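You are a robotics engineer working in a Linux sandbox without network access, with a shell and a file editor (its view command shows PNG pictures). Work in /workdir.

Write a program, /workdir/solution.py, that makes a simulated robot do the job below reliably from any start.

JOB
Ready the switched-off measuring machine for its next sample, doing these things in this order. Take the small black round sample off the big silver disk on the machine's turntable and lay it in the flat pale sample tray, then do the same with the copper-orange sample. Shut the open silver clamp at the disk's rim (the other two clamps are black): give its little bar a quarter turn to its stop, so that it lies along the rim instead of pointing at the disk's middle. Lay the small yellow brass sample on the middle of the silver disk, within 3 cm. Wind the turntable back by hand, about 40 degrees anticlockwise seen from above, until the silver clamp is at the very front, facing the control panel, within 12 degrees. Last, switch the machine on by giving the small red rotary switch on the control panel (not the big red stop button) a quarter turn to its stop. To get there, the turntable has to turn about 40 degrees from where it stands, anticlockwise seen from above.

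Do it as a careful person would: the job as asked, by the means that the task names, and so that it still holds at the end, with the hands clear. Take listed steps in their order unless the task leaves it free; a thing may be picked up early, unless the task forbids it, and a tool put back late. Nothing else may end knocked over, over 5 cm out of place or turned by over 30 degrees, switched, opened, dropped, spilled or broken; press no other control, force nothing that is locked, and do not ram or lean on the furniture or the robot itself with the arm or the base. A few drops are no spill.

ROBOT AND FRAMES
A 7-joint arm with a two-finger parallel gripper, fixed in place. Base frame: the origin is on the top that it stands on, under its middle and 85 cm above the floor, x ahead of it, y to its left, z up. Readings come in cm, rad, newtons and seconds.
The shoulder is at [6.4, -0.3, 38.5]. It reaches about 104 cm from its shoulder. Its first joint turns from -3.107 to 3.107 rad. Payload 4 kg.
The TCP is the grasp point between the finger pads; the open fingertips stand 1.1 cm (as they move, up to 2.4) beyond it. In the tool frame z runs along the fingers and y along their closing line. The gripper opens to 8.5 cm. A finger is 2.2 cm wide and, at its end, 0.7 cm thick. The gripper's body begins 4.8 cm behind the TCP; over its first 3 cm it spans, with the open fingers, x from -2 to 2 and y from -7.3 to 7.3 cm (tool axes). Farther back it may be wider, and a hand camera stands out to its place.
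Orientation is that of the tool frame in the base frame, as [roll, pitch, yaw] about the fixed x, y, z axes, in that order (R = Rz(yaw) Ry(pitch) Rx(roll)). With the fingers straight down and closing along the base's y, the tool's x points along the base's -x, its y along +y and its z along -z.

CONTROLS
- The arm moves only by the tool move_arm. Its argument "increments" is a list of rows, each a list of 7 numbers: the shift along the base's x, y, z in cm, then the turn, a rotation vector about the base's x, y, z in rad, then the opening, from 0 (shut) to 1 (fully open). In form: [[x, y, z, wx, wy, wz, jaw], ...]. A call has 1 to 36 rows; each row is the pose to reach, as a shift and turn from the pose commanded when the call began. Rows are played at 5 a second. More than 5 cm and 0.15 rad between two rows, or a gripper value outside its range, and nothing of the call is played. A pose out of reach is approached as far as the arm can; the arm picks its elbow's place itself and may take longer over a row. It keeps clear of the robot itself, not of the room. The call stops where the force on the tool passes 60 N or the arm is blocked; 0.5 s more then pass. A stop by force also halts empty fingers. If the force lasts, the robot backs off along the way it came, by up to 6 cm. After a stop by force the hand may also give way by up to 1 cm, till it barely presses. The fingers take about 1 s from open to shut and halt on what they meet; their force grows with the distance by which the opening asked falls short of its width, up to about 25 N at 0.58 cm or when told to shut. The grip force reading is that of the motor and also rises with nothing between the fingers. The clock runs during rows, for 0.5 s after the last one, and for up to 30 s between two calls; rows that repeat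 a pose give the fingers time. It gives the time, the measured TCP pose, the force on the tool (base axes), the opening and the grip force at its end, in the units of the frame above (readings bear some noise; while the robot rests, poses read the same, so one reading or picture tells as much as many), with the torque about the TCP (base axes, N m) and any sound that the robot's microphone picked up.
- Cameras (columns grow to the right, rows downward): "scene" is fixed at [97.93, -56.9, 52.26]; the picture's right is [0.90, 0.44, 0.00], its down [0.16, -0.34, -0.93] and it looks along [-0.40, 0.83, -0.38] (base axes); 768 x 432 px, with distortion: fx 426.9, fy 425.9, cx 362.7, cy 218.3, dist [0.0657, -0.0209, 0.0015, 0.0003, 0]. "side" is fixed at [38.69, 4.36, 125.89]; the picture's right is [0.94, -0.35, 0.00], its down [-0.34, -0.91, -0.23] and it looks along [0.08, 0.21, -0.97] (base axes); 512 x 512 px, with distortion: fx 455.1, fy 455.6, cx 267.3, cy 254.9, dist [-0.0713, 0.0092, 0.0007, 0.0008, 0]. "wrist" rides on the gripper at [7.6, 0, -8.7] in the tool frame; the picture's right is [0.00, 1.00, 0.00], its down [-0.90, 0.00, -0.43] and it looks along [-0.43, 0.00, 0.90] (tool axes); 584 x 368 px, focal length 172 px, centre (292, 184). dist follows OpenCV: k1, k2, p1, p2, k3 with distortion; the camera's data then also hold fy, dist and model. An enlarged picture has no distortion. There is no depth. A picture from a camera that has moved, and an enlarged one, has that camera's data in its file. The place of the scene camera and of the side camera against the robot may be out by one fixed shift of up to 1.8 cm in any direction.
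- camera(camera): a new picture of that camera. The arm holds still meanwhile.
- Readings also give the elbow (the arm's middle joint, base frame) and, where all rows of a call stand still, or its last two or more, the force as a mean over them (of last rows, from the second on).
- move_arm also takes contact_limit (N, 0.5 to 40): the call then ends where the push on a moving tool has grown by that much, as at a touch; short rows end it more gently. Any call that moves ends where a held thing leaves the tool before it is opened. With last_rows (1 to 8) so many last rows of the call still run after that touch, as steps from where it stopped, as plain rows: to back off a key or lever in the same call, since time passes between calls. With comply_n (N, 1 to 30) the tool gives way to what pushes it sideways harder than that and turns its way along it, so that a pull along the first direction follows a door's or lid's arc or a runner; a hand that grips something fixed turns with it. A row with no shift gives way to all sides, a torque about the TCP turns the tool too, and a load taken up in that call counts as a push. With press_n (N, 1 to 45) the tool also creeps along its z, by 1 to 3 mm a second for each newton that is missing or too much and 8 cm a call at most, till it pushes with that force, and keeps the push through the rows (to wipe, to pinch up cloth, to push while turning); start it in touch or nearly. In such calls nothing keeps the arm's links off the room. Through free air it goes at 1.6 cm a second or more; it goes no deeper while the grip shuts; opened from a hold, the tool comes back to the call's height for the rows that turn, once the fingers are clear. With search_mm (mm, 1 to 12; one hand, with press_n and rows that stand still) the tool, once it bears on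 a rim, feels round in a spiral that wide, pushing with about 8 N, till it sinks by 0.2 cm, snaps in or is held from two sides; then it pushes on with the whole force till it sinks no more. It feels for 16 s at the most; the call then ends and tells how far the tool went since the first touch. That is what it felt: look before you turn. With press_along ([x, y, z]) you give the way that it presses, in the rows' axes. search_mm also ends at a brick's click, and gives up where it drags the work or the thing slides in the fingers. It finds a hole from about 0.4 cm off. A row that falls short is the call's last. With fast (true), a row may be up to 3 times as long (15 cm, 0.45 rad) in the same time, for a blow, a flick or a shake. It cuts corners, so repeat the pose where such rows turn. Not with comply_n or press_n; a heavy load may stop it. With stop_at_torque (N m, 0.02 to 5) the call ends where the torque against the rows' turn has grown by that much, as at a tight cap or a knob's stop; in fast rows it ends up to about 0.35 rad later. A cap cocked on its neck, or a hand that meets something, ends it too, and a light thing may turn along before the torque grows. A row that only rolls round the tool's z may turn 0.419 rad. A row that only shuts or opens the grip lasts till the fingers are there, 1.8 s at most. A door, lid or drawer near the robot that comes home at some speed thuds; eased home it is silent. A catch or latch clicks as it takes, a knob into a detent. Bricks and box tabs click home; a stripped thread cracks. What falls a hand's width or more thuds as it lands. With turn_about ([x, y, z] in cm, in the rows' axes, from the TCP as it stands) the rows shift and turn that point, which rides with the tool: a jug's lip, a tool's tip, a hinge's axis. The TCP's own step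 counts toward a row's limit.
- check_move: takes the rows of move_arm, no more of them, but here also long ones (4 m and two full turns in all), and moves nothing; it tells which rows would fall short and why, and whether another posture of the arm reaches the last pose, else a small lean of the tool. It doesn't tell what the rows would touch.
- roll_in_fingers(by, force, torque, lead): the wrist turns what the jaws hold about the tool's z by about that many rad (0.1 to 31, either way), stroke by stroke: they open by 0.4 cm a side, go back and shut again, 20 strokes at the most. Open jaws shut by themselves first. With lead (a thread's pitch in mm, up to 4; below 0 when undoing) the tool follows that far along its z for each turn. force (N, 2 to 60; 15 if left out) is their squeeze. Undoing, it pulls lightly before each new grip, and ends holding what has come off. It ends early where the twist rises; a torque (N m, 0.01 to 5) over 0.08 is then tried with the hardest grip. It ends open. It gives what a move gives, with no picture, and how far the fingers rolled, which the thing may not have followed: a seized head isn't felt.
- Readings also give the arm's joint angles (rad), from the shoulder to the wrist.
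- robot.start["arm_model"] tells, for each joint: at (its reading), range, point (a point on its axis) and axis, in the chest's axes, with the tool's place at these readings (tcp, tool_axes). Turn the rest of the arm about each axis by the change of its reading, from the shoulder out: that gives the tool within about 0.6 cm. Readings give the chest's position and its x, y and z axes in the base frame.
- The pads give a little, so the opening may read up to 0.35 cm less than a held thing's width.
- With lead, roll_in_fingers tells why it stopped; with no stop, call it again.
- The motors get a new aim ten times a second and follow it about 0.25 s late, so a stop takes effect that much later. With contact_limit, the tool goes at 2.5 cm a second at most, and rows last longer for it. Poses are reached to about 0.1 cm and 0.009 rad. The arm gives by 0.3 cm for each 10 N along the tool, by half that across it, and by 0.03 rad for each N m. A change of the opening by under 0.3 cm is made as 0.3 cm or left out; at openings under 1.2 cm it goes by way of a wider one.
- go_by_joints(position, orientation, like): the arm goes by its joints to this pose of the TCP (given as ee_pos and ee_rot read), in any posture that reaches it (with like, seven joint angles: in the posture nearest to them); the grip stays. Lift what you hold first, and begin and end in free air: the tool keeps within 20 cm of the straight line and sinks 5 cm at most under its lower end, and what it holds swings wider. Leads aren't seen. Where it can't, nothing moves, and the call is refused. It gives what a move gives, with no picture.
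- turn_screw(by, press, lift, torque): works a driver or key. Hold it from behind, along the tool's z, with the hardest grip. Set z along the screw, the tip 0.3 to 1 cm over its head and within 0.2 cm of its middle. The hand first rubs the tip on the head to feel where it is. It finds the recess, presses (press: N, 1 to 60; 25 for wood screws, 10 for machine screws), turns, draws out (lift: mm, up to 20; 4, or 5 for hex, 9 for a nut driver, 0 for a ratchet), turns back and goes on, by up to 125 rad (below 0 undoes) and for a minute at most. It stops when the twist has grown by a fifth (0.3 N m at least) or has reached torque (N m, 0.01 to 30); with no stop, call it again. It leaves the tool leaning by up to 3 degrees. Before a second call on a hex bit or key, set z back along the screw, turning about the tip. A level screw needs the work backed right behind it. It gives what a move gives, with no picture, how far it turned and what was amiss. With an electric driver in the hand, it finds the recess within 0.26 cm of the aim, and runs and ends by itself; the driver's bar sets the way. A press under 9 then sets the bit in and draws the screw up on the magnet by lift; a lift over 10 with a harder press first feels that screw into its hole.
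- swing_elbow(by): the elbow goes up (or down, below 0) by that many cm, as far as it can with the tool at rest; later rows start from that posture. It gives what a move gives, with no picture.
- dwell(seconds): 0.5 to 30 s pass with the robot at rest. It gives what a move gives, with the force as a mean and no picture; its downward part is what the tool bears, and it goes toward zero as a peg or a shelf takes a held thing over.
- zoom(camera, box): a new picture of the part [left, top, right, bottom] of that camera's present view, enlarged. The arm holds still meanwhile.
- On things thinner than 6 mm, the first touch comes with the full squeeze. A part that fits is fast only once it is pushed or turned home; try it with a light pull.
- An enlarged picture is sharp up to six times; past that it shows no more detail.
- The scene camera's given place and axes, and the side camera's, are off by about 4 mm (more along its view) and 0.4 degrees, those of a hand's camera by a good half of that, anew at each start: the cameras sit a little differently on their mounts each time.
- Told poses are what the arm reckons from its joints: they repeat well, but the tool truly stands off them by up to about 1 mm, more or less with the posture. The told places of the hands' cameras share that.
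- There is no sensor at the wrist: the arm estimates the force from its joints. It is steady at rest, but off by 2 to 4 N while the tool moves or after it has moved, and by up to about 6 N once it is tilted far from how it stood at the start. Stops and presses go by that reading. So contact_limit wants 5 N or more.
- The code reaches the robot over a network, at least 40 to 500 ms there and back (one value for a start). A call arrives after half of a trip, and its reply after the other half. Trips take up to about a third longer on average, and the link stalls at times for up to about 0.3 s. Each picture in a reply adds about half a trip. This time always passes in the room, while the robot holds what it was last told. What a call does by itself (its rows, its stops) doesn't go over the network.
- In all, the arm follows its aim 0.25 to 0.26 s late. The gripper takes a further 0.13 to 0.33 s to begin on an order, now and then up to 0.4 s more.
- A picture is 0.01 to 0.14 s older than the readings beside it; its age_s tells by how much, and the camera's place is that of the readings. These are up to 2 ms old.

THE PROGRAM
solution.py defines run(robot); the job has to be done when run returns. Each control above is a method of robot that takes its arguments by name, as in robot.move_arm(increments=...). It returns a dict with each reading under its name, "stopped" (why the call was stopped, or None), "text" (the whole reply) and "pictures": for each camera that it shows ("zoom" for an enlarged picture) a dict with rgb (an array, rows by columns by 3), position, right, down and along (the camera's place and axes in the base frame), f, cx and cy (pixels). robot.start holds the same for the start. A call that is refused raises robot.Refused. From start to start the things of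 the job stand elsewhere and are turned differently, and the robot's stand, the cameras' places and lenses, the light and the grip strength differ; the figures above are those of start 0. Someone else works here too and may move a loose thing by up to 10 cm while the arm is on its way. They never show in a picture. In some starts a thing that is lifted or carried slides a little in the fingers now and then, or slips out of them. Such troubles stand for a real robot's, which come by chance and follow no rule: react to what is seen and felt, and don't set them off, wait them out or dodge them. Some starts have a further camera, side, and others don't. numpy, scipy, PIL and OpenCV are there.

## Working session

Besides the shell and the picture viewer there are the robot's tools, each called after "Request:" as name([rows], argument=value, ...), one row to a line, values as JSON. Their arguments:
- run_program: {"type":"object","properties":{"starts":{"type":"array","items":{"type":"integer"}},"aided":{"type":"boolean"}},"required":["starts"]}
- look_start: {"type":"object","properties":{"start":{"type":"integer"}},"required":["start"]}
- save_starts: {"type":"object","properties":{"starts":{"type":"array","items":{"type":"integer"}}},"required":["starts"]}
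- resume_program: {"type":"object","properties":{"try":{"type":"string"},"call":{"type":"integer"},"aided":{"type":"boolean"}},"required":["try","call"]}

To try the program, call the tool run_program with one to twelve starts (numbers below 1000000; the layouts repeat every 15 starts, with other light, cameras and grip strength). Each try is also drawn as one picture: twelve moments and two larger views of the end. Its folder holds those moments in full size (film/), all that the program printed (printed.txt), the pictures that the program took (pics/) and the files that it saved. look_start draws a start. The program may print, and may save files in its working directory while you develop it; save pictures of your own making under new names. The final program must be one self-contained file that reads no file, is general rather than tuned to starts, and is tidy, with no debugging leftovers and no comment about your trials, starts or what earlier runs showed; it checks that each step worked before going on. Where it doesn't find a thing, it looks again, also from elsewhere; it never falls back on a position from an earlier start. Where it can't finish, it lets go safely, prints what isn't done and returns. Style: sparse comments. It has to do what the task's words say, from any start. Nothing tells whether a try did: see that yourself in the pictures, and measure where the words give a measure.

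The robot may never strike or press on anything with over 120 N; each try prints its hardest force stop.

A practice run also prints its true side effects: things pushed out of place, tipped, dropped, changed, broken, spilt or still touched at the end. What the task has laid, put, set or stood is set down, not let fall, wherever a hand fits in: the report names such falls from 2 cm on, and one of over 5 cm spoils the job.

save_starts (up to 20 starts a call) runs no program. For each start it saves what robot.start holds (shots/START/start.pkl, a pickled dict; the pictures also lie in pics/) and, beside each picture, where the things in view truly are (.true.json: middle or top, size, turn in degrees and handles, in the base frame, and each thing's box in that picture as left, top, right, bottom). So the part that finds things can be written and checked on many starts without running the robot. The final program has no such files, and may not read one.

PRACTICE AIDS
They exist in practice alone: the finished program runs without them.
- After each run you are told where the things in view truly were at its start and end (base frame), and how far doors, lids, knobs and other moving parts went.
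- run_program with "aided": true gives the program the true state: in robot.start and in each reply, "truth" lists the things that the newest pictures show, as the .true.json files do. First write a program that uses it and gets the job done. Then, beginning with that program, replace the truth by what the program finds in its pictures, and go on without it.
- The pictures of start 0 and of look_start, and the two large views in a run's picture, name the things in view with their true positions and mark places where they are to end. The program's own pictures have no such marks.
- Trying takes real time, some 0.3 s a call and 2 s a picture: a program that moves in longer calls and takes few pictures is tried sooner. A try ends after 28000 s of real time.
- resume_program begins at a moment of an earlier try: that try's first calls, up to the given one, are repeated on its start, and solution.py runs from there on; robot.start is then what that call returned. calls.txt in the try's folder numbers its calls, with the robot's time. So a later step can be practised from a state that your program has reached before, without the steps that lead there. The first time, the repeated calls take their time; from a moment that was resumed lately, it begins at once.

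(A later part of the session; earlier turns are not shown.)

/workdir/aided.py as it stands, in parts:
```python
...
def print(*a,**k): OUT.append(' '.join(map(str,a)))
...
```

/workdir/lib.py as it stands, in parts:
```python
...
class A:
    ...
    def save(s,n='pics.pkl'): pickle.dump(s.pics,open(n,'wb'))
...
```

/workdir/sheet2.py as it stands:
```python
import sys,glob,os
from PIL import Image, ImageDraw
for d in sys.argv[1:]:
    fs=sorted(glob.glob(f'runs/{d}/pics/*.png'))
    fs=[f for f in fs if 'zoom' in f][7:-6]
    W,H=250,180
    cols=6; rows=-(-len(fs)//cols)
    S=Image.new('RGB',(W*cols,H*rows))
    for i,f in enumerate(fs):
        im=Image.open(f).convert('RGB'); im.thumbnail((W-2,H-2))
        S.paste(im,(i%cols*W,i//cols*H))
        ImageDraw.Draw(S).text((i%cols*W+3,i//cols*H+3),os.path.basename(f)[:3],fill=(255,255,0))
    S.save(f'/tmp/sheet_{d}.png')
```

View /tmp/two_a.png

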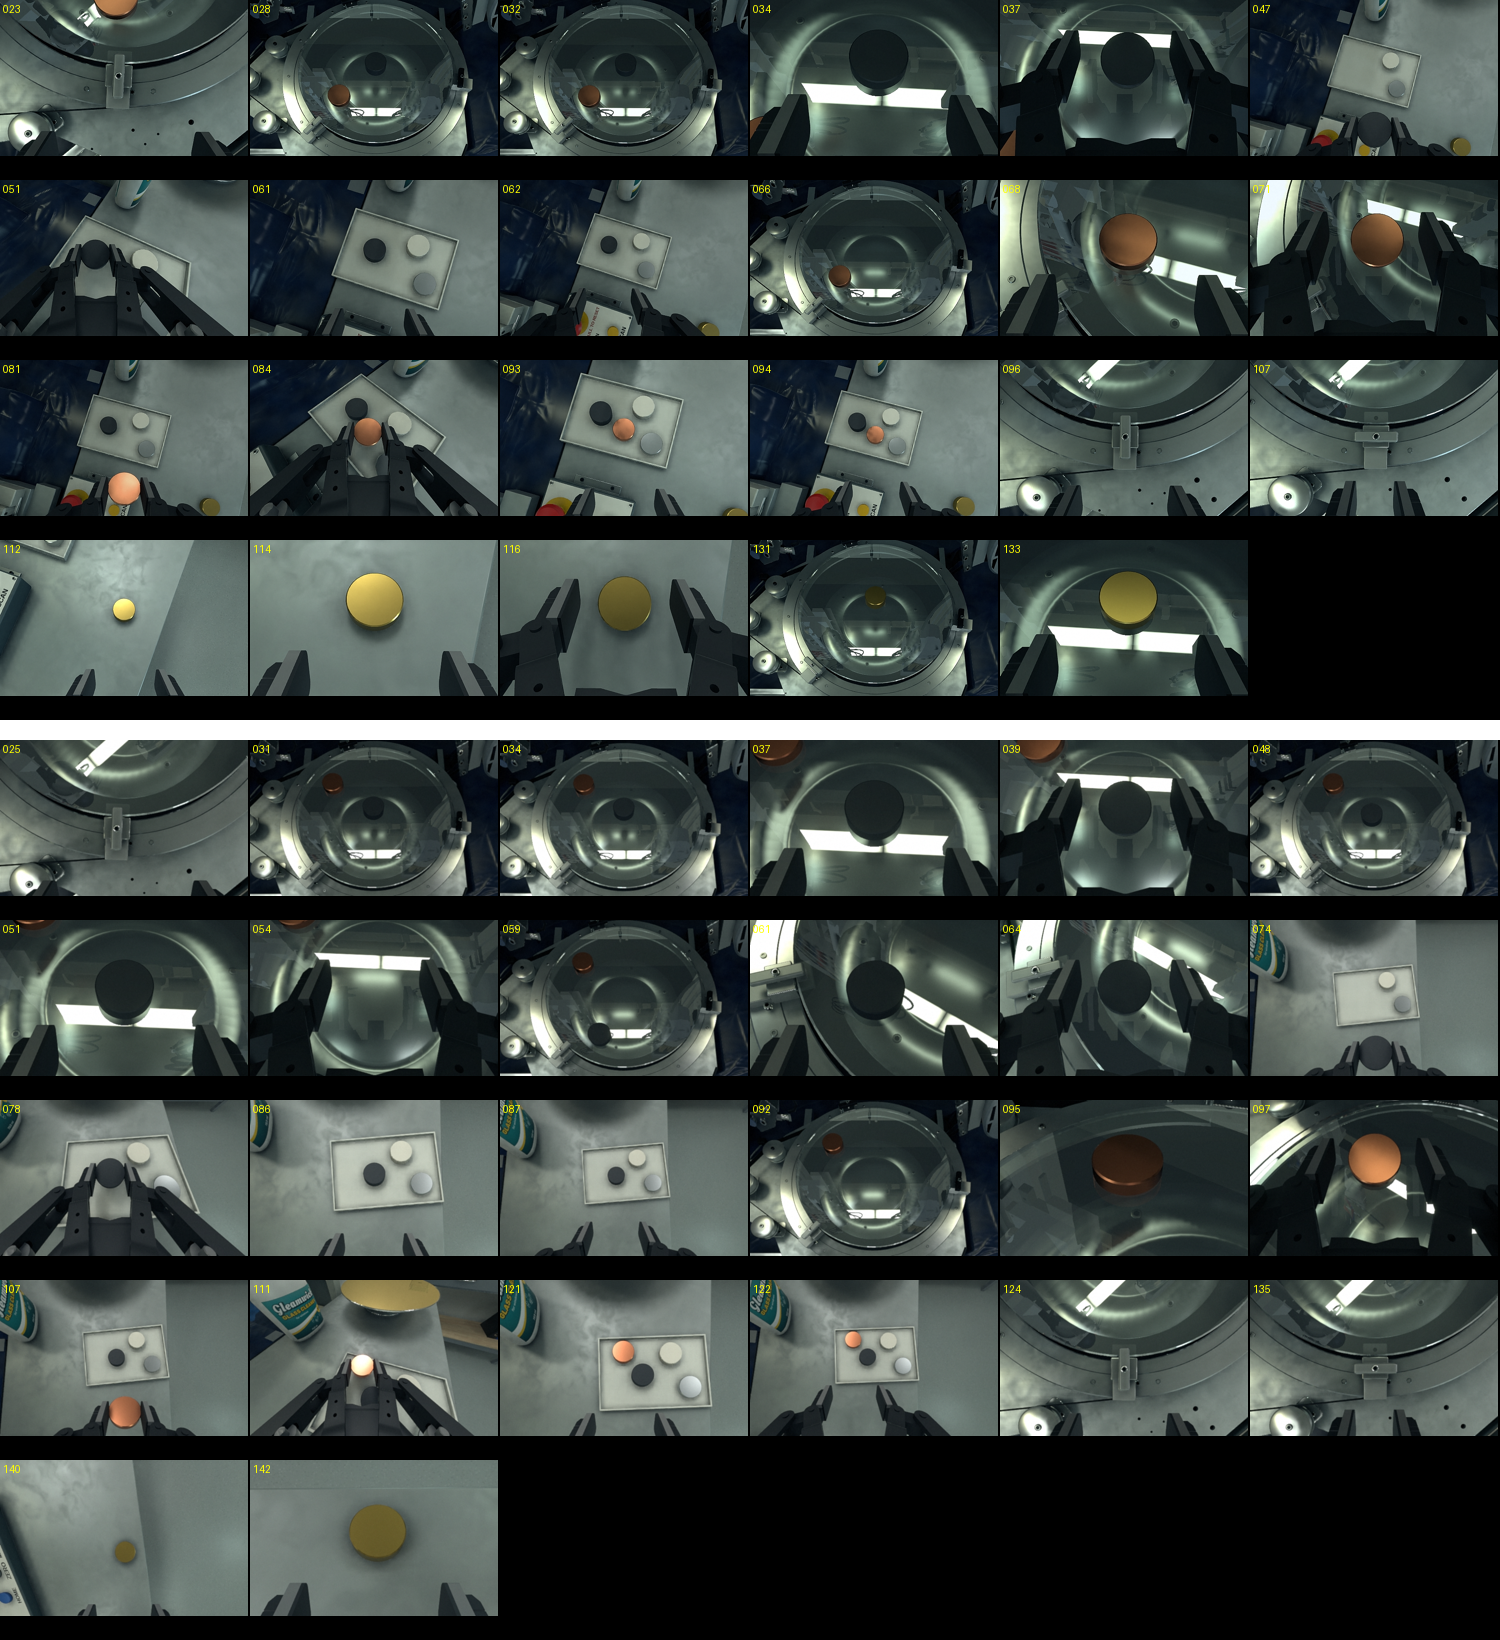

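View /tmp/two_b.png

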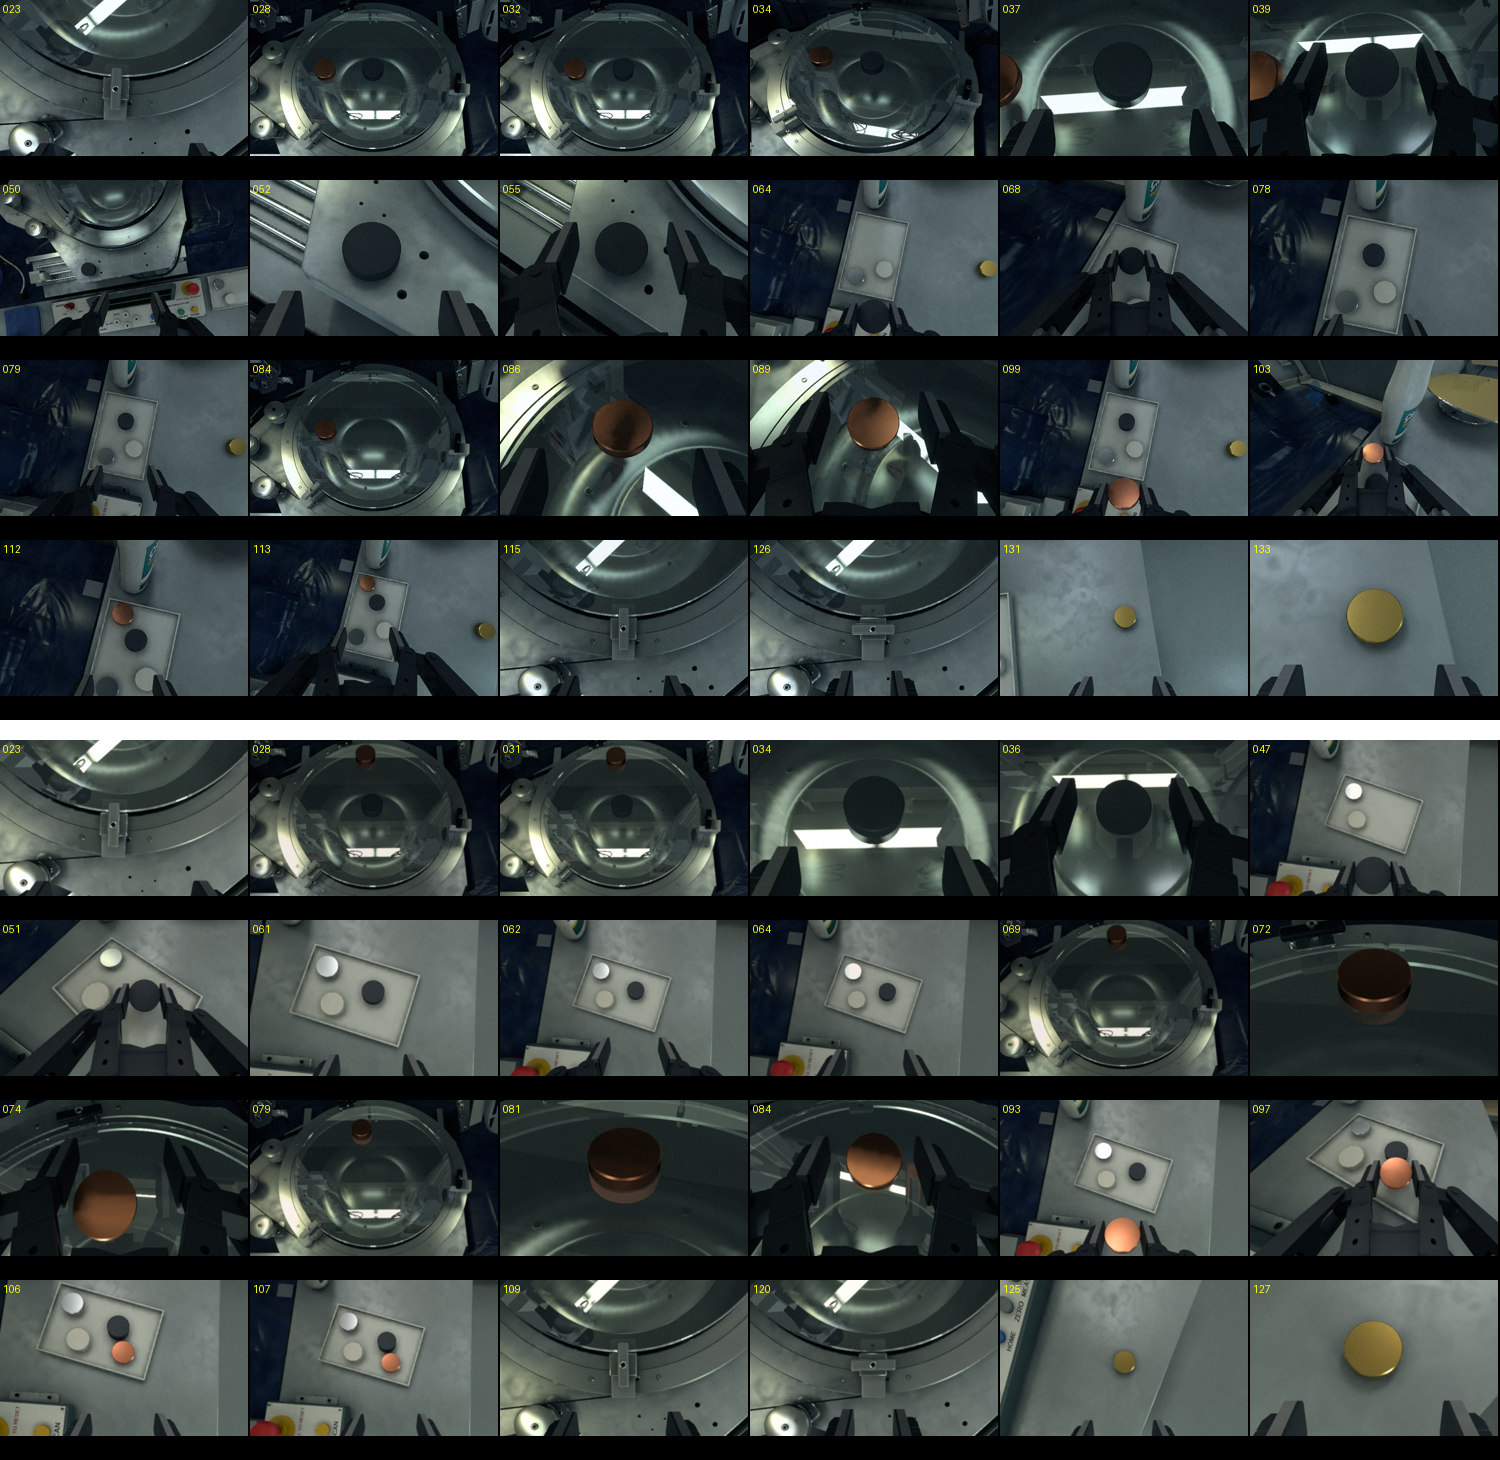

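View /tmp/two_c.png

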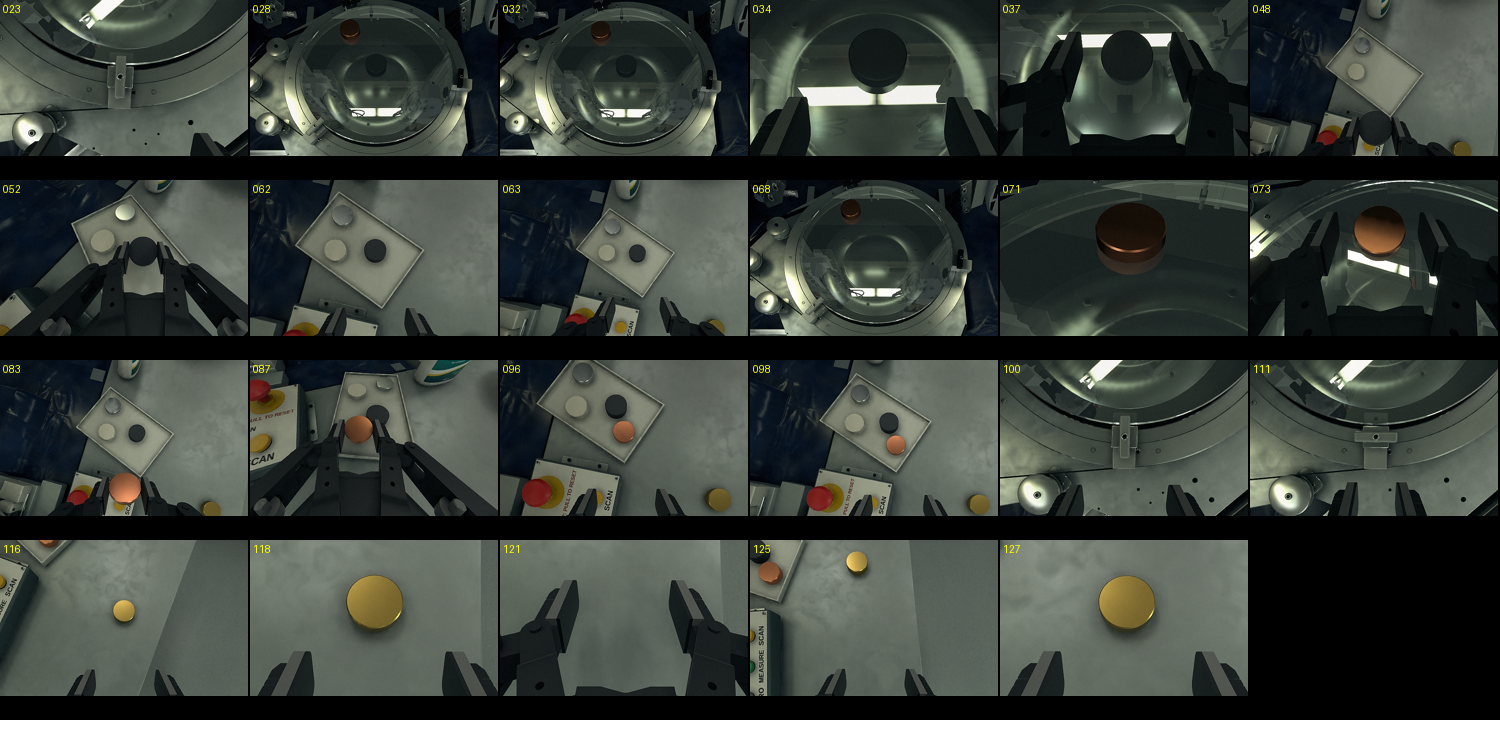

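Request:
run_program(starts=[412,413,414,515,516,517,518,519])

```text
start 412: the program ran to its end; ended at 360 s after 157 calls; force stops 0; side effects: none; picture: runs/041_start412/film.png
truly, at the start (base frame, cm): graphite sample middle [36.8, 60.0, 15.5], turned 0.0 degrees; sample tray middle [64.6, 0.0, 0.5], turned 105.0 degrees; copper sample middle [34.7, 69.9, 15.3], turned 114.0 degrees; front disk clamp middle [25.9, 48.1, 15.2], turned to 90.0 degrees (shut 0.0, open 90.0); brass sample middle [81.1, 0.8, 0.6], turned -119.0 degrees; middle of the circular disk top [36.8, 60.0, 14.8], turned -40.0 degrees; turntable middle [36.8, 60.0, 11.2], turned to -40.0 degrees (shut 0.0, open 360.0); mains switch middle [14.5, 25.7, 4.0], turned to 0.0 degrees (shut 0.0, open 90.0); arm head middle [17.0, 65.3, 44.2], slid to 0.0 (shut 0.0, open 7.2); black trigger lead middle [20.5, 63.0, 59.9]; grey probe lead middle [19.9, 64.1, 63.9]; grey shutter lead middle [19.8, 65.4, 63.2]; blue air hose middle [-6.4, 49.7, 19.7]; red air hose middle [-7.3, 51.9, 20.0]; arm carriage middle [6.0, 75.3, 49.8], slid to 0.0 (shut 0.0, open 13.8); white probe cable middle [-7.4, 56.5, 17.6]
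truly, at the end (base frame, cm): graphite sample middle [63.6, 3.9, 1.0], turned -48.0 degrees; sample tray middle [64.6, 0.0, 0.5], turned 105.0 degrees; copper sample middle [62.9, -1.4, 0.8], turned 85.0 degrees; front disk clamp middle [36.7, 43.8, 15.2], turned to 0.0 degrees (shut 0.0, open 90.0); brass sample middle [36.8, 60.0, 15.4], turned 1.0 degrees; middle of the circular disk top [36.9, 60.0, 14.8], turned 2.0 degrees; turntable middle [36.9, 60.0, 11.2], turned to 1.8 degrees (shut 0.0, open 360.0); mains switch middle [14.5, 25.7, 4.0], turned to 90.0 degrees (shut 0.0, open 90.0); jog right key middle [37.2, 17.2, 3.5], slid to -0.0 (shut 0.0, open 0.2); jog down key middle [33.6, 15.4, 3.5], slid to -0.0 (shut 0.0, open 0.2); jog up key middle [33.6, 19.3, 3.5], slid to -0.0 (shut 0.0, open 0.2); home key middle [43.5, 16.8, 3.5], slid to -0.0 (shut 0.0, open 0.2); jog left key middle [30.0, 17.2, 3.5], slid to -0.0 (shut 0.0, open 0.2); zero key middle [48.5, 16.8, 3.5], slid to -0.0 (shut 0.0, open 0.2); speed dial middle [23.8, 18.7, 4.0], turned to 60.0 degrees (shut 0.0, open 120.0); measure key middle [53.5, 16.8, 3.5], slid to -0.0 (shut 0.0, open 0.2)
truly, parts that move: front disk clamp turns from 0 (shut) to 90 (open) degrees: 90 at the start, -0 to 90 on the way, 0 at the end; turntable turns from 0 (shut) to 360 (open) degrees: -40 at the start, -40 to 1.8 on the way, 1.8 at the end; mains switch turns from 0 (shut) to 90 (open) degrees: 0 at the start, 0 to 90 on the way, 90 at the end; arm head slides from 0 (shut) to 72 (open) mm: 0 at the start, 0 to 0 on the way, 0 at the end; arm carriage slides from 0 (shut) to 138 (open) mm: 0 at the start, 0 to 0 on the way, 0 at the end; jog right key slides from 0 (shut) to 2 (open) mm: -0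 at the start, -0 to -0 on the way, -0 at the end; jog down key slides from 0 (shut) to 2 (open) mm: -0 at the start, -0 to -0 on the way, -0 at the end; jog up key slides from 0 (shut) to 2 (open) mm: -0 at the start, -0 to -0 on the way, -0 at the end

start 413: the program ran to its end; ended at 323 s after 158 calls; force stops 0; side effects: none; picture: runs/041_start413/film.png
truly, at the start (base frame, cm): graphite sample middle [41.8, 60.0, 15.5], turned 0.0 degrees; sample tray middle [86.8, 8.0, 0.5], turned -83.0 degrees; copper sample middle [35.3, 54.6, 15.3], turned -51.0 degrees; front disk clamp middle [30.9, 48.1, 15.2], turned to 90.0 degrees (shut 0.0, open 90.0); brass sample middle [68.2, -3.9, 0.6], turned 52.0 degrees; middle of the circular disk top [41.8, 60.0, 14.8], turned -40.0 degrees; turntable middle [41.8, 60.0, 11.2], turned to -40.0 degrees (shut 0.0, open 360.0); mains switch middle [19.5, 25.7, 4.0], turned to 0.0 degrees (shut 0.0, open 90.0); arm head middle [22.0, 65.3, 44.2], slid to 0.0 (shut 0.0, open 7.2); black trigger lead middle [25.5, 63.0, 59.9]; grey probe lead middle [24.9, 64.1, 63.9]; blue air hose middle [-1.4, 49.7, 19.7]; grey shutter lead middle [24.8, 65.4, 63.2]; red air hose middle [-2.3, 51.9, 20.0]; arm carriage middle [11.0, 75.3, 49.8], slid to 0.0 (shut 0.0, open 13.8); second belt pulley middle [19.4, 49.8, 11.3], turned to 358.1 degrees (shut 0.0, open 360.0)
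truly, at the end (base frame, cm): graphite sample middle [88.1, 4.2, 1.0], turned -87.0 degrees; sample tray middle [86.8, 8.0, 0.5], turned -83.0 degrees; copper sample middle [89.7, 8.5, 0.8], turned -117.0 degrees; front disk clamp middle [41.6, 43.8, 15.2], turned to 0.0 degrees (shut 0.0, open 90.0); brass sample middle [42.0, 60.3, 15.4], turned 176.0 degrees; middle of the circular disk top [41.9, 60.0, 14.8], turned 1.0 degrees; turntable middle [41.9, 60.0, 11.2], turned to 1.5 degrees (shut 0.0, open 360.0); mains switch middle [19.5, 25.7, 4.0], turned to 90.0 degrees (shut 0.0, open 90.0); jog right key middle [42.2, 17.2, 3.5], slid to -0.0 (shut 0.0, open 0.2); jog down key middle [38.6, 15.4, 3.5], slid to -0.0 (shut 0.0, open 0.2); jog up key middle [38.6, 19.3, 3.5], slid to -0.0 (shut 0.0, open 0.2); home key middle [48.5, 16.8, 3.5], slid to -0.0 (shut 0.0, open 0.2); jog left key middle [35.0, 17.2, 3.5], slid to -0.0 (shut 0.0, open 0.2); zero key middle [53.5, 16.8, 3.5], slid to -0.0 (shut 0.0, open 0.2); speed dial middle [28.8, 18.7, 4.0], turned to 60.0 degrees (shut 0.0, open 120.0); measure key middle [58.5, 16.8, 3.5], slid to -0.0 (shut 0.0, open 0.2)
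truly, parts that move: front disk clamp turns from 0 (shut) to 90 (open) degrees: 90 at the start, -0 to 90 on the way, 0 at the end; turntable turns from 0 (shut) to 360 (open) degrees: -40 at the start, -40 to 1.5 on the way, 1.5 at the end; mains switch turns from 0 (shut) to 90 (open) degrees: 0 at the start, 0 to 90 on the way, 90 at the end; arm head slides from 0 (shut) to 72 (open) mm: 0 at the start, 0 to 0 on the way, 0 at the end; arm carriage slides from 0 (shut) to 138 (open) mm: 0 at the start, 0 to 0 on the way, 0 at the end; second belt pulley turns from 0 (shut) to 360 (open) degrees: 358.1 at the start, -13.1 to 358.3 on the way, -13.1 at the end; jog right key slides from 0 (shut) to 2 (open) mm: -0 at the start, -0 to -0 on the way, -0 at the end; jog down key slides from 0 (shut) to 2 (open) mm: -0 at the start, -0 to -0 on the way, -0 at the end

start 414: the program ran to its end; ended at 323 s after 144 calls; force stops 0; side effects: none; picture: runs/041_start414/film.png
truly, at the start (base frame, cm): graphite sample middle [36.8, 60.0, 15.5], turned 0.0 degrees; sample tray middle [87.4, 7.7, 0.5], turned -113.0 degrees; copper sample middle [38.1, 54.2, 15.3], turned 97.0 degrees; front disk clamp middle [25.9, 48.1, 15.2], turned to 90.0 degrees (shut 0.0, open 90.0); brass sample middle [79.2, -9.5, 0.6], turned -142.0 degrees; middle of the circular disk top [36.8, 60.0, 14.8], turned -40.0 degrees; turntable middle [36.8, 60.0, 11.2], turned to -40.0 degrees (shut 0.0, open 360.0); mains switch middle [14.5, 25.7, 4.0], turned to 0.0 degrees (shut 0.0, open 90.0); arm head middle [17.0, 65.3, 44.2], slid to 0.0 (shut 0.0, open 7.2); black trigger lead middle [20.5, 63.0, 59.9]; grey probe lead middle [19.9, 64.1, 63.9];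 grey shutter lead middle [19.8, 65.4, 63.2]; blue air hose middle [-6.4, 49.7, 19.7]; red air hose middle [-7.3, 51.9, 20.0]; arm carriage middle [6.0, 75.3, 49.8], slid to 0.0 (shut 0.0, open 13.8); white probe cable middle [-7.4, 56.5, 17.6]
truly, at the end (base frame, cm): graphite sample middle [87.1, 3.6, 1.0], turned -91.0 degrees; sample tray middle [87.4, 7.7, 0.5], turned -113.0 degrees; copper sample middle [83.0, 4.2, 0.8], turned -10.0 degrees; front disk clamp middle [36.9, 43.8, 15.2], turned to 0.0 degrees (shut 0.0, open 90.0); brass sample middle [37.4, 59.8, 15.4], turned 0.0 degrees; middle of the circular disk top [36.9, 60.0, 14.8], turned 2.0 degrees; turntable middle [36.9, 60.0, 11.2], turned to 2.5 degrees (shut 0.0, open 360.0); mains switch middle [14.5, 25.7, 4.0], turned to 90.0 degrees (shut 0.0, open 90.0); jog right key middle [37.2, 17.2, 3.5], slid to -0.0 (shut 0.0, open 0.2); jog down key middle [33.6, 15.4, 3.5], slid to -0.0 (shut 0.0, open 0.2); jog up key middle [33.6, 19.3, 3.5], slid to -0.0 (shut 0.0, open 0.2); home key middle [43.5, 16.8, 3.5], slid to -0.0 (shut 0.0, open 0.2); jog left key middle [30.0, 17.2, 3.5], slid to -0.0 (shut 0.0, open 0.2); zero key middle [48.5, 16.8, 3.5], slid to -0.0 (shut 0.0, open 0.2); speed dial middle [23.8, 18.7, 4.0], turned to 60.0 degrees (shut 0.0, open 120.0); measure key middle [53.5, 16.8, 3.5], slid to -0.0 (shut 0.0, open 0.2)
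truly, parts that move: front disk clamp turns from 0 (shut) to 90 (open) degrees: 90 at the start, -0.1 to 90 on the way, 0 at the end; turntable turns from 0 (shut) to 360 (open) degrees: -40 at the start, -40 to 2.5 on the way, 2.5 at the end; mains switch turns from 0 (shut) to 90 (open) degrees: 0 at the start, 0 to 90 on the way, 90 at the end; arm head slides from 0 (shut) to 72 (open) mm: 0 at the start, 0 to 0 on the way, 0 at the end; arm carriage slides from 0 (shut) to 138 (open) mm: 0 at the start, 0 to 0 on the way, 0 at the end; jog right key slides from 0 (shut) to 2 (open) mm: -0 at the start, -0 to -0 on the way, -0 at the end; jog down key slides from 0 (shut) to 2 (open) mm: -0 at the start, -0 to -0 on the way, -0 at the end; jog up key slides from 0 (shut) to 2 (open) mm: -0 at the start, -0 to -0 on the way, -0 at the end

start 515: the program ran to its end; ended at 346 s after 157 calls; force stops 0; side effects: none; picture: runs/041_start515/film.png
truly, at the start (base frame, cm): graphite sample middle [41.8, 60.0, 15.5], turned 0.0 degrees; sample tray middle [96.1, 6.0, 0.5], turned 16.0 degrees; copper sample middle [43.2, 48.8, 15.3], turned -146.0 degrees; front disk clamp middle [30.9, 48.1, 15.2], turned to 90.0 degrees (shut 0.0, open 90.0); brass sample middle [58.8, 2.6, 0.6], turned 150.0 degrees; middle of the circular disk top [41.8, 60.0, 14.8], turned -40.0 degrees; turntable middle [41.8, 60.0, 11.2], turned to -40.0 degrees (shut 0.0, open 360.0); mains switch middle [19.5, 25.7, 4.0], turned to 0.0 degrees (shut 0.0, open 90.0); black sensor lead middle [50.0, 58.0, 38.5]; black filter lead middle [50.6, 59.2, 39.1]; home key middle [48.5, 16.8, 3.5], slid to -0.0 (shut 0.0, open 0.2); zero key middle [53.5, 16.8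, 3.5], slid to -0.0 (shut 0.0, open 0.2); emergency stop middle [62.8, 24.7, 5.5], slid to -0.0 (shut 0.0, open 0.6); measure key middle [58.5, 16.8, 3.5], slid to -0.0 (shut 0.0, open 0.2); jog right key middle [42.2, 17.2, 3.5], slid to -0.0 (shut 0.0, open 0.2); jog up key middle [38.6, 19.3, 3.5], slid to -0.0 (shut 0.0, open 0.2)
truly, at the end (base frame, cm): graphite sample middle [97.9, 7.4, 1.0], turned -75.0 degrees; sample tray middle [96.1, 6.0, 0.5], turned 16.0 degrees; copper sample middle [102.7, 5.6, 0.8], turned 152.0 degrees; front disk clamp middle [41.8, 43.8, 15.2], turned to 0.0 degrees (shut 0.0, open 90.0); brass sample middle [42.6, 58.8, 15.4], turned -131.0 degrees; middle of the circular disk top [41.9, 60.0, 14.8], turned 2.0 degrees; turntable middle [41.9, 60.0, 11.2], turned to 2.1 degrees (shut 0.0, open 360.0); mains switch middle [19.5, 25.7, 4.0], turned to 90.0 degrees (shut 0.0, open 90.0); jog right key middle [42.2, 17.2, 3.5], slid to -0.0 (shut 0.0, open 0.2); jog down key middle [38.6, 15.4, 3.5], slid to -0.0 (shut 0.0, open 0.2); jog up key middle [38.6, 19.3, 3.5], slid to -0.0 (shut 0.0, open 0.2); home key middle [48.5, 16.8, 3.5], slid to -0.0 (shut 0.0, open 0.2); jog left key middle [35.0, 17.2, 3.5], slid to -0.0 (shut 0.0, open 0.2); zero key middle [53.5, 16.8, 3.5], slid to -0.0 (shut 0.0, open 0.2); speed dial middle [28.8, 18.7, 4.0], turned to 60.0 degrees (shut 0.0, open 120.0); measure key middle [58.5, 16.8, 3.5], slid to -0.0 (shut 0.0, open 0.2)
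truly, parts that move: front disk clamp turns from 0 (shut) to 90 (open) degrees: 90 at the start, -0 to 90 on the way, 0 at the end; turntable turns from 0 (shut) to 360 (open) degrees: -40 at the start, -40 to 2.1 on the way, 2.1 at the end; mains switch turns from 0 (shut) to 90 (open) degrees: 0 at the start, 0 to 90 on the way, 90 at the end; home key slides from 0 (shut) to 2 (open) mm: -0 at the start, -0 to -0 on the way, -0 at the end; zero key slides from 0 (shut) to 2 (open) mm: -0 at the start, -0 to -0 on the way, -0 at the end; emergency stop slides from 0 (shut) to 6 (open) mm: -0 at the start, -0 to -0 on the way, -0 at the end; measure key slides from 0 (shut) to 2 (open) mm: -0 at the start, -0 to -0 on the way, -0 at the end; jog right key slides from 0 (shut) to 2 (open) mm: -0 at the start, -0 to -0 on the way, -0 at the end

start 516: the program ran to its end; ended at 307 s after 146 calls; force stops 0; side effects: none; picture: runs/041_start516/film.png
truly, at the start (base frame, cm): graphite sample middle [36.8, 60.0, 15.5], turned 0.0 degrees; sample tray middle [89.3, 3.2, 0.5], turned 123.0 degrees; copper sample middle [33.3, 48.9, 15.3], turned -25.0 degrees; front disk clamp middle [25.9, 48.1, 15.2], turned to 90.0 degrees (shut 0.0, open 90.0); brass sample middle [52.7, 0.6, 0.6], turned -82.0 degrees; middle of the circular disk top [36.8, 60.0, 14.8], turned -40.0 degrees; turntable middle [36.8, 60.0, 11.2], turned to -40.0 degrees (shut 0.0, open 360.0); mains switch middle [14.5, 25.7, 4.0], turned to 0.0 degrees (shut 0.0, open 90.0); arm head middle [17.0, 65.3, 44.2], slid to 0.0 (shut 0.0, open 7.2); black trigger lead middle [20.5, 63.0, 59.9]; blue air hose middle [-6.4, 49.7, 19.7]; grey probe lead middle [19.9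, 64.1, 63.9]; grey shutter lead middle [19.8, 65.4, 63.2]; red air hose middle [-7.3, 51.9, 20.0]; arm carriage middle [6.0, 75.3, 49.8], slid to 0.0 (shut 0.0, open 13.8); white probe cable middle [-7.4, 56.5, 17.6]
truly, at the end (base frame, cm): graphite sample middle [87.8, 3.7, 1.0], turned -93.0 degrees; sample tray middle [89.3, 3.2, 0.5], turned 123.0 degrees; copper sample middle [85.0, 7.9, 0.8], turned -160.0 degrees; front disk clamp middle [36.7, 43.8, 15.2], turned to 0.0 degrees (shut 0.0, open 90.0); brass sample middle [37.2, 60.0, 15.4], turned -2.0 degrees; middle of the circular disk top [36.9, 60.0, 14.8], turned 2.0 degrees; turntable middle [36.9, 60.0, 11.2], turned to 1.8 degrees (shut 0.0, open 360.0); mains switch middle [14.5, 25.7, 4.0], turned to 90.0 degrees (shut 0.0, open 90.0); jog right key middle [37.2, 17.2, 3.5], slid to -0.0 (shut 0.0, open 0.2); jog down key middle [33.6, 15.4, 3.5], slid to -0.0 (shut 0.0, open 0.2); jog up key middle [33.6, 19.3, 3.5], slid to -0.0 (shut 0.0, open 0.2); home key middle [43.5, 16.8, 3.5], slid to -0.0 (shut 0.0, open 0.2); jog left key middle [30.0, 17.2, 3.5], slid to -0.0 (shut 0.0, open 0.2); zero key middle [48.5, 16.8, 3.5], slid to -0.0 (shut 0.0, open 0.2); speed dial middle [23.8, 18.7, 4.0], turned to 60.0 degrees (shut 0.0, open 120.0); measure key middle [53.5, 16.8, 3.5], slid to -0.0 (shut 0.0, open 0.2)
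truly, parts that move: front disk clamp turns from 0 (shut) to 90 (open) degrees: 90 at the start, -0 to 90 on the way, 0 at the end; turntable turns from 0 (shut) to 360 (open) degrees: -40 at the start, -40 to 1.8 on the way, 1.8 at the end; mains switch turns from 0 (shut) to 90 (open) degrees: 0 at the start, 0 to 90 on the way, 90 at the end; arm head slides from 0 (shut) to 72 (open) mm: 0 at the start, 0 to 0 on the way, 0 at the end; arm carriage slides from 0 (shut) to 138 (open) mm: 0 at the start, 0 to 0 on the way, 0 at the end; jog right key slides from 0 (shut) to 2 (open) mm: -0 at the start, -0 to -0 on the way, -0 at the end; jog down key slides from 0 (shut) to 2 (open) mm: -0 at the start, -0 to -0 on the way, -0 at the end; jog up key slides from 0 (shut) to 2 (open) mm: -0 at the start, -0 to -0 on the way, -0 at the end

start 517: the program ran to its end; ended at 358 s after 149 calls; force stops 0; side effects: none; picture: runs/041_start517/film.png
truly, at the start (base frame, cm): graphite sample middle [36.8, 60.0, 15.5], turned 0.0 degrees; sample tray middle [64.6, 0.0, 0.5], turned 105.0 degrees; copper sample middle [34.7, 69.9, 15.3], turned 114.0 degrees; front disk clamp middle [25.9, 48.1, 15.2], turned to 90.0 degrees (shut 0.0, open 90.0); brass sample middle [81.1, 0.8, 0.6], turned -119.0 degrees; middle of the circular disk top [36.8, 60.0, 14.8], turned -40.0 degrees; turntable middle [36.8, 60.0, 11.2], turned to -40.0 degrees (shut 0.0, open 360.0); mains switch middle [14.5, 25.7, 4.0], turned to 0.0 degrees (shut 0.0, open 90.0); emergency stop middle [57.8, 24.7, 5.5], slid to -0.0 (shut 0.0, open 0.6); measure key middle [53.5, 16.8, 3.5], slid to -0.0 (shut 0.0, open 0.2); zero key middle [48.5, 16.8, 3.5], slid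 to -0.0 (shut 0.0, open 0.2); scan key middle [58.5, 16.8, 3.5], slid to -0.0 (shut 0.0, open 0.2); home key middle [43.5, 16.8, 3.5], slid to -0.0 (shut 0.0, open 0.2); black sensor lead middle [45.0, 58.0, 38.5]; jog right key middle [37.2, 17.2, 3.5], slid to -0.0 (shut 0.0, open 0.2); black filter lead middle [45.6, 59.2, 39.1]
truly, at the end (base frame, cm): graphite sample middle [63.9, 4.1, 1.0], turned -51.0 degrees; sample tray middle [64.6, 0.0, 0.5], turned 105.0 degrees; copper sample middle [62.9, -0.4, 0.8], turned 76.0 degrees; front disk clamp middle [36.9, 43.8, 15.2], turned to 0.0 degrees (shut 0.0, open 90.0); brass sample middle [37.2, 60.1, 15.4], turned 1.0 degrees; middle of the circular disk top [36.9, 60.0, 14.8], turned 2.0 degrees; turntable middle [36.9, 60.0, 11.2], turned to 2.5 degrees (shut 0.0, open 360.0); mains switch middle [14.5, 25.7, 4.0], turned to 90.0 degrees (shut 0.0, open 90.0); jog right key middle [37.2, 17.2, 3.5], slid to -0.0 (shut 0.0, open 0.2); jog down key middle [33.6, 15.4, 3.5], slid to -0.0 (shut 0.0, open 0.2); jog up key middle [33.6, 19.3, 3.5], slid to -0.0 (shut 0.0, open 0.2); home key middle [43.5, 16.8, 3.5], slid to -0.0 (shut 0.0, open 0.2); jog left key middle [30.0, 17.2, 3.5], slid to -0.0 (shut 0.0, open 0.2); zero key middle [48.5, 16.8, 3.5], slid to -0.0 (shut 0.0, open 0.2); speed dial middle [23.8, 18.7, 4.0], turned to 60.0 degrees (shut 0.0, open 120.0); measure key middle [53.5, 16.8, 3.5], slid to -0.0 (shut 0.0, open 0.2)
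truly, parts that move: front disk clamp turns from 0 (shut) to 90 (open) degrees: 90 at the start, -0 to 90 on the way, 0 at the end; turntable turns from 0 (shut) to 360 (open) degrees: -40 at the start, -40 to 2.5 on the way, 2.5 at the end; mains switch turns from 0 (shut) to 90 (open) degrees: 0 at the start, 0 to 90 on the way, 90 at the end; emergency stop slides from 0 (shut) to 6 (open) mm: -0 at the start, -0 to -0 on the way, -0 at the end; measure key slides from 0 (shut) to 2 (open) mm: -0 at the start, -0 to -0 on the way, -0 at the end; zero key slides from 0 (shut) to 2 (open) mm: -0 at the start, -0 to -0 on the way, -0 at the end; scan key slides from 0 (shut) to 2 (open) mm: -0 at the start, -0 to -0 on the way, -0 at the end; home key slides from 0 (shut) to 2 (open) mm: -0 at the start, -0 to -0 on the way, -0 at the end

start 518: the program ran to its end; ended at 365 s after 144 calls; force stops 0; side effects: none; picture: runs/041_start518/film.png
truly, at the start (base frame, cm): graphite sample middle [41.8, 60.0, 15.5], turned 0.0 degrees; sample tray middle [86.8, 8.0, 0.5], turned -83.0 degrees; copper sample middle [35.3, 54.6, 15.3], turned -51.0 degrees; front disk clamp middle [30.9, 48.1, 15.2], turned to 90.0 degrees (shut 0.0, open 90.0); brass sample middle [68.2, -3.9, 0.6], turned 52.0 degrees; middle of the circular disk top [41.8, 60.0, 14.8], turned -40.0 degrees; turntable middle [41.8, 60.0, 11.2], turned to -40.0 degrees (shut 0.0, open 360.0); mains switch middle [19.5, 25.7, 4.0], turned to 0.0 degrees (shut 0.0, open 90.0); home key middle [48.5, 16.8, 3.5], slid to -0.0 (shut 0.0, open 0.2); jog down key middle [38.6, 15.4, 3.5], slid to -0.0 (shut 0.0, open 0.2); jog right key middle [42.2, 17.2, 3.5], slid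 to -0.0 (shut 0.0, open 0.2); zero key middle [53.5, 16.8, 3.5], slid to -0.0 (shut 0.0, open 0.2); measure key middle [58.5, 16.8, 3.5], slid to -0.0 (shut 0.0, open 0.2); jog left key middle [35.0, 17.2, 3.5], slid to -0.0 (shut 0.0, open 0.2); jog up key middle [38.6, 19.3, 3.5], slid to -0.0 (shut 0.0, open 0.2); scan key middle [63.5, 16.8, 3.5], slid to -0.0 (shut 0.0, open 0.2)
truly, at the end (base frame, cm): graphite sample middle [88.2, 6.1, 1.0], turned -96.0 degrees; sample tray middle [86.8, 8.0, 0.5], turned -83.0 degrees; copper sample middle [84.7, 2.7, 0.8], turned -140.0 degrees; front disk clamp middle [42.0, 43.8, 15.2], turned to 0.0 degrees (shut 0.0, open 90.0); brass sample middle [42.2, 60.1, 15.4], turned 177.0 degrees; middle of the circular disk top [42.0, 60.0, 14.8], turned 3.0 degrees; turntable middle [41.9, 60.0, 11.2], turned to 2.5 degrees (shut 0.0, open 360.0); mains switch middle [19.5, 25.7, 4.0], turned to 90.0 degrees (shut 0.0, open 90.0); jog right key middle [42.2, 17.2, 3.5], slid to -0.0 (shut 0.0, open 0.2); jog down key middle [38.6, 15.4, 3.5], slid to -0.0 (shut 0.0, open 0.2); jog up key middle [38.6, 19.3, 3.5], slid to -0.0 (shut 0.0, open 0.2); home key middle [48.5, 16.8, 3.5], slid to -0.0 (shut 0.0, open 0.2); jog left key middle [35.0, 17.2, 3.5], slid to -0.0 (shut 0.0, open 0.2); zero key middle [53.5, 16.8, 3.5], slid to -0.0 (shut 0.0, open 0.2); speed dial middle [28.8, 18.7, 4.0], turned to 60.0 degrees (shut 0.0, open 120.0); measure key middle [58.5, 16.8, 3.5], slid to -0.0 (shut 0.0, open 0.2)
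truly, parts that move: front disk clamp turns from 0 (shut) to 90 (open) degrees: 90 at the start, -0 to 90 on the way, 0 at the end; turntable turns from 0 (shut) to 360 (open) degrees: -40 at the start, -40 to 2.5 on the way, 2.5 at the end; mains switch turns from 0 (shut) to 90 (open) degrees: 0 at the start, 0 to 90 on the way, 90 at the end; home key slides from 0 (shut) to 2 (open) mm: -0 at the start, -0 to -0 on the way, -0 at the end; jog down key slides from 0 (shut) to 2 (open) mm: -0 at the start, -0 to -0 on the way, -0 at the end; jog right key slides from 0 (shut) to 2 (open) mm: -0 at the start, -0 to -0 on the way, -0 at the end; zero key slides from 0 (shut) to 2 (open) mm: -0 at the start, -0 to -0 on the way, -0 at the end; measure key slides from 0 (shut) to 2 (open) mm: -0 at the start, -0 to -0 on the way, -0 at the end

start 519: the program ran to its end; ended at 313 s after 144 calls; force stops 0; side effects: none; picture: runs/041_start519/film.png
truly, at the start (base frame, cm): graphite sample middle [36.8, 60.0, 15.5], turned 0.0 degrees; sample tray middle [87.4, 7.7, 0.5], turned -113.0 degrees; copper sample middle [38.1, 54.2, 15.3], turned 97.0 degrees; front disk clamp middle [25.9, 48.1, 15.2], turned to 90.0 degrees (shut 0.0, open 90.0); brass sample middle [79.2, -9.5, 0.6], turned -142.0 degrees; middle of the circular disk top [36.8, 60.0, 14.8], turned -40.0 degrees; turntable middle [36.8, 60.0, 11.2], turned to -40.0 degrees (shut 0.0, open 360.0); mains switch middle [14.5, 25.7, 4.0], turned to 0.0 degrees (shut 0.0, open 90.0); zero key middle [48.5, 16.8, 3.5], slid to -0.0 (shut 0.0, open 0.2); home key middle [43.5, 16.8, 3.5], slid to -0.0 (shut 0.0, open 0.2); measure key middle [53.5, 16.8, 3.5], slid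 to -0.0 (shut 0.0, open 0.2); jog right key middle [37.2, 17.2, 3.5], slid to -0.0 (shut 0.0, open 0.2)
truly, at the end (base frame, cm): graphite sample middle [86.8, 3.6, 1.0], turned -90.0 degrees; sample tray middle [87.4, 7.7, 0.5], turned -113.0 degrees; copper sample middle [90.6, 7.4, 0.8], turned 22.0 degrees; front disk clamp middle [36.8, 43.8, 15.2], turned to 0.0 degrees (shut 0.0, open 90.0); brass sample middle [36.9, 60.0, 15.4], turned 0.0 degrees; middle of the circular disk top [36.9, 60.0, 14.8], turned 2.0 degrees; turntable middle [36.9, 60.0, 11.2], turned to 2.2 degrees (shut 0.0, open 360.0); mains switch middle [14.5, 25.7, 4.0], turned to 90.0 degrees (shut 0.0, open 90.0); jog right key middle [37.2, 17.2, 3.5], slid to -0.0 (shut 0.0, open 0.2); jog down key middle [33.6, 15.4, 3.5], slid to -0.0 (shut 0.0, open 0.2); jog up key middle [33.6, 19.3, 3.5], slid to -0.0 (shut 0.0, open 0.2); home key middle [43.5, 16.8, 3.5], slid to -0.0 (shut 0.0, open 0.2); jog left key middle [30.0, 17.2, 3.5], slid to -0.0 (shut 0.0, open 0.2); zero key middle [48.5, 16.8, 3.5], slid to -0.0 (shut 0.0, open 0.2); speed dial middle [23.8, 18.7, 4.0], turned to 60.0 degrees (shut 0.0, open 120.0); measure key middle [53.5, 16.8, 3.5], slid to -0.0 (shut 0.0, open 0.2)
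truly, parts that move: front disk clamp turns from 0 (shut) to 90 (open) degrees: 90 at the start, -0 to 90 on the way, 0 at the end; turntable turns from 0 (shut) to 360 (open) degrees: -40 at the start, -40 to 2.2 on the way, 2.2 at the end; mains switch turns from 0 (shut) to 90 (open) degrees: 0 at the start, 0 to 90 on the way, 90 at the end; zero key slides from 0 (shut) to 2 (open) mm: -0 at the start, -0 to -0 on the way, -0 at the end; home key slides from 0 (shut) to 2 (open) mm: -0 at the start, -0 to -0 on the way, -0 at the end; measure key slides from 0 (shut) to 2 (open) mm: -0 at the start, -0 to -0 on the way, -0 at the end; jog right key slides from 0 (shut) to 2 (open) mm: -0 at the start, -0 to -0 on the way, -0 at the end; jog down key slides from 0 (shut) to 2 (open) mm: -0 at the start, -0 to -0 on the way, -0 at the end
```

```bash
cd /workdir; for d in runs/041_start*; do echo $d $(ls $d/pics/*.png | wc -l) $(wc -c < $d/printed.txt); done; python3 - <<'E'
import numpy as np
R={412:((64.6,0,105),(63.6,3.9),(62.9,-1.4),(36.8,60),(36.9,60)),413:((86.8,8,-83),(88.1,4.2),(89.7,8.5),(42,60.3),(41.9,60)),414:((87.4,7.7,-113),(87.1,3.6),(83,4.2),(37.4,59.8),(36.9,60)),515:((96.1,6,16),(97.9,7.4),(102.7,5.6),(42.6,58.8),(41.9,60)),516:((89.3,3.2,123),(87.8,3.7),(85,7.9),(37.2,60),(36.9,60)),517:((64.6,0,105),(63.9,4.1),(62.9,-.4),(37.2,60.1),(36.9,60)),518:((86.8,8,-83),(88.2,6.1),(84.7,2.7),(42.2,60.1),(42,60)),519:((87.4,7.7,-113),(86.8,3.6),(90.6,7.4),(36.9,60),(36.9,60))}
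for n,(t,a,b,c,m) in R.items():
    f=lambda p:(complex(*p)-complex(*t[:2]))*np.exp(-1j*np.radians(t[2]))
    print(n,np.round(f(a),1),np.round(f(b),1),round(abs(complex(*c)-complex(*m)),1))
E
sed -i 's/\[7:-6\]/[7:-4]/; s/W,H=250,180/W,H=200,130/; s/cols=6/cols=8/' sheet2.py; python3 sheet2.py 041_start412 041_start413 041_start515; python3 - <<'E'
from PIL import Image
ims=[Image.open(f'/tmp/sheet_041_start{d}.png') for d in (412,413,515)]
S=Image.new('RGB',(1600,sum(i.height for i in ims)+40),(255,255,255)); y=0
for i in ims: S.paste(i,(0,y)); y+=i.height+20
S.save('/tmp/three.png')
E
md5sum solution.py; cp solution.py solution_v41.py
```

```text
runs/041_start412 39 0
runs/041_start413 41 0
runs/041_start414 36 0
runs/041_start515 39 0
runs/041_start516 37 0
runs/041_start517 36 0
runs/041_start518 36 0
runs/041_start519 36 0
412 (4-0j) (-0.9+2j) 0.1
413 (3.9+0.8j) (-0.1+2.9j) 0.3
414 (3.9+1.3j) (4.9-2.7j) 0.5
515 (2.1+0.8j) (6.2-2.2j) 1.4
516 (1.2+1j) (6.3+1j) 0.3
517 (4.1-0.4j) (0.1+1.7j) 0.3
518 (2.1+1.2j) (5-2.7j) 0.2
519 (4+1j) (-1+3.1j) 0.0
88af5beed5b6145e1b61ad5d46cec5b5  solution.py
```

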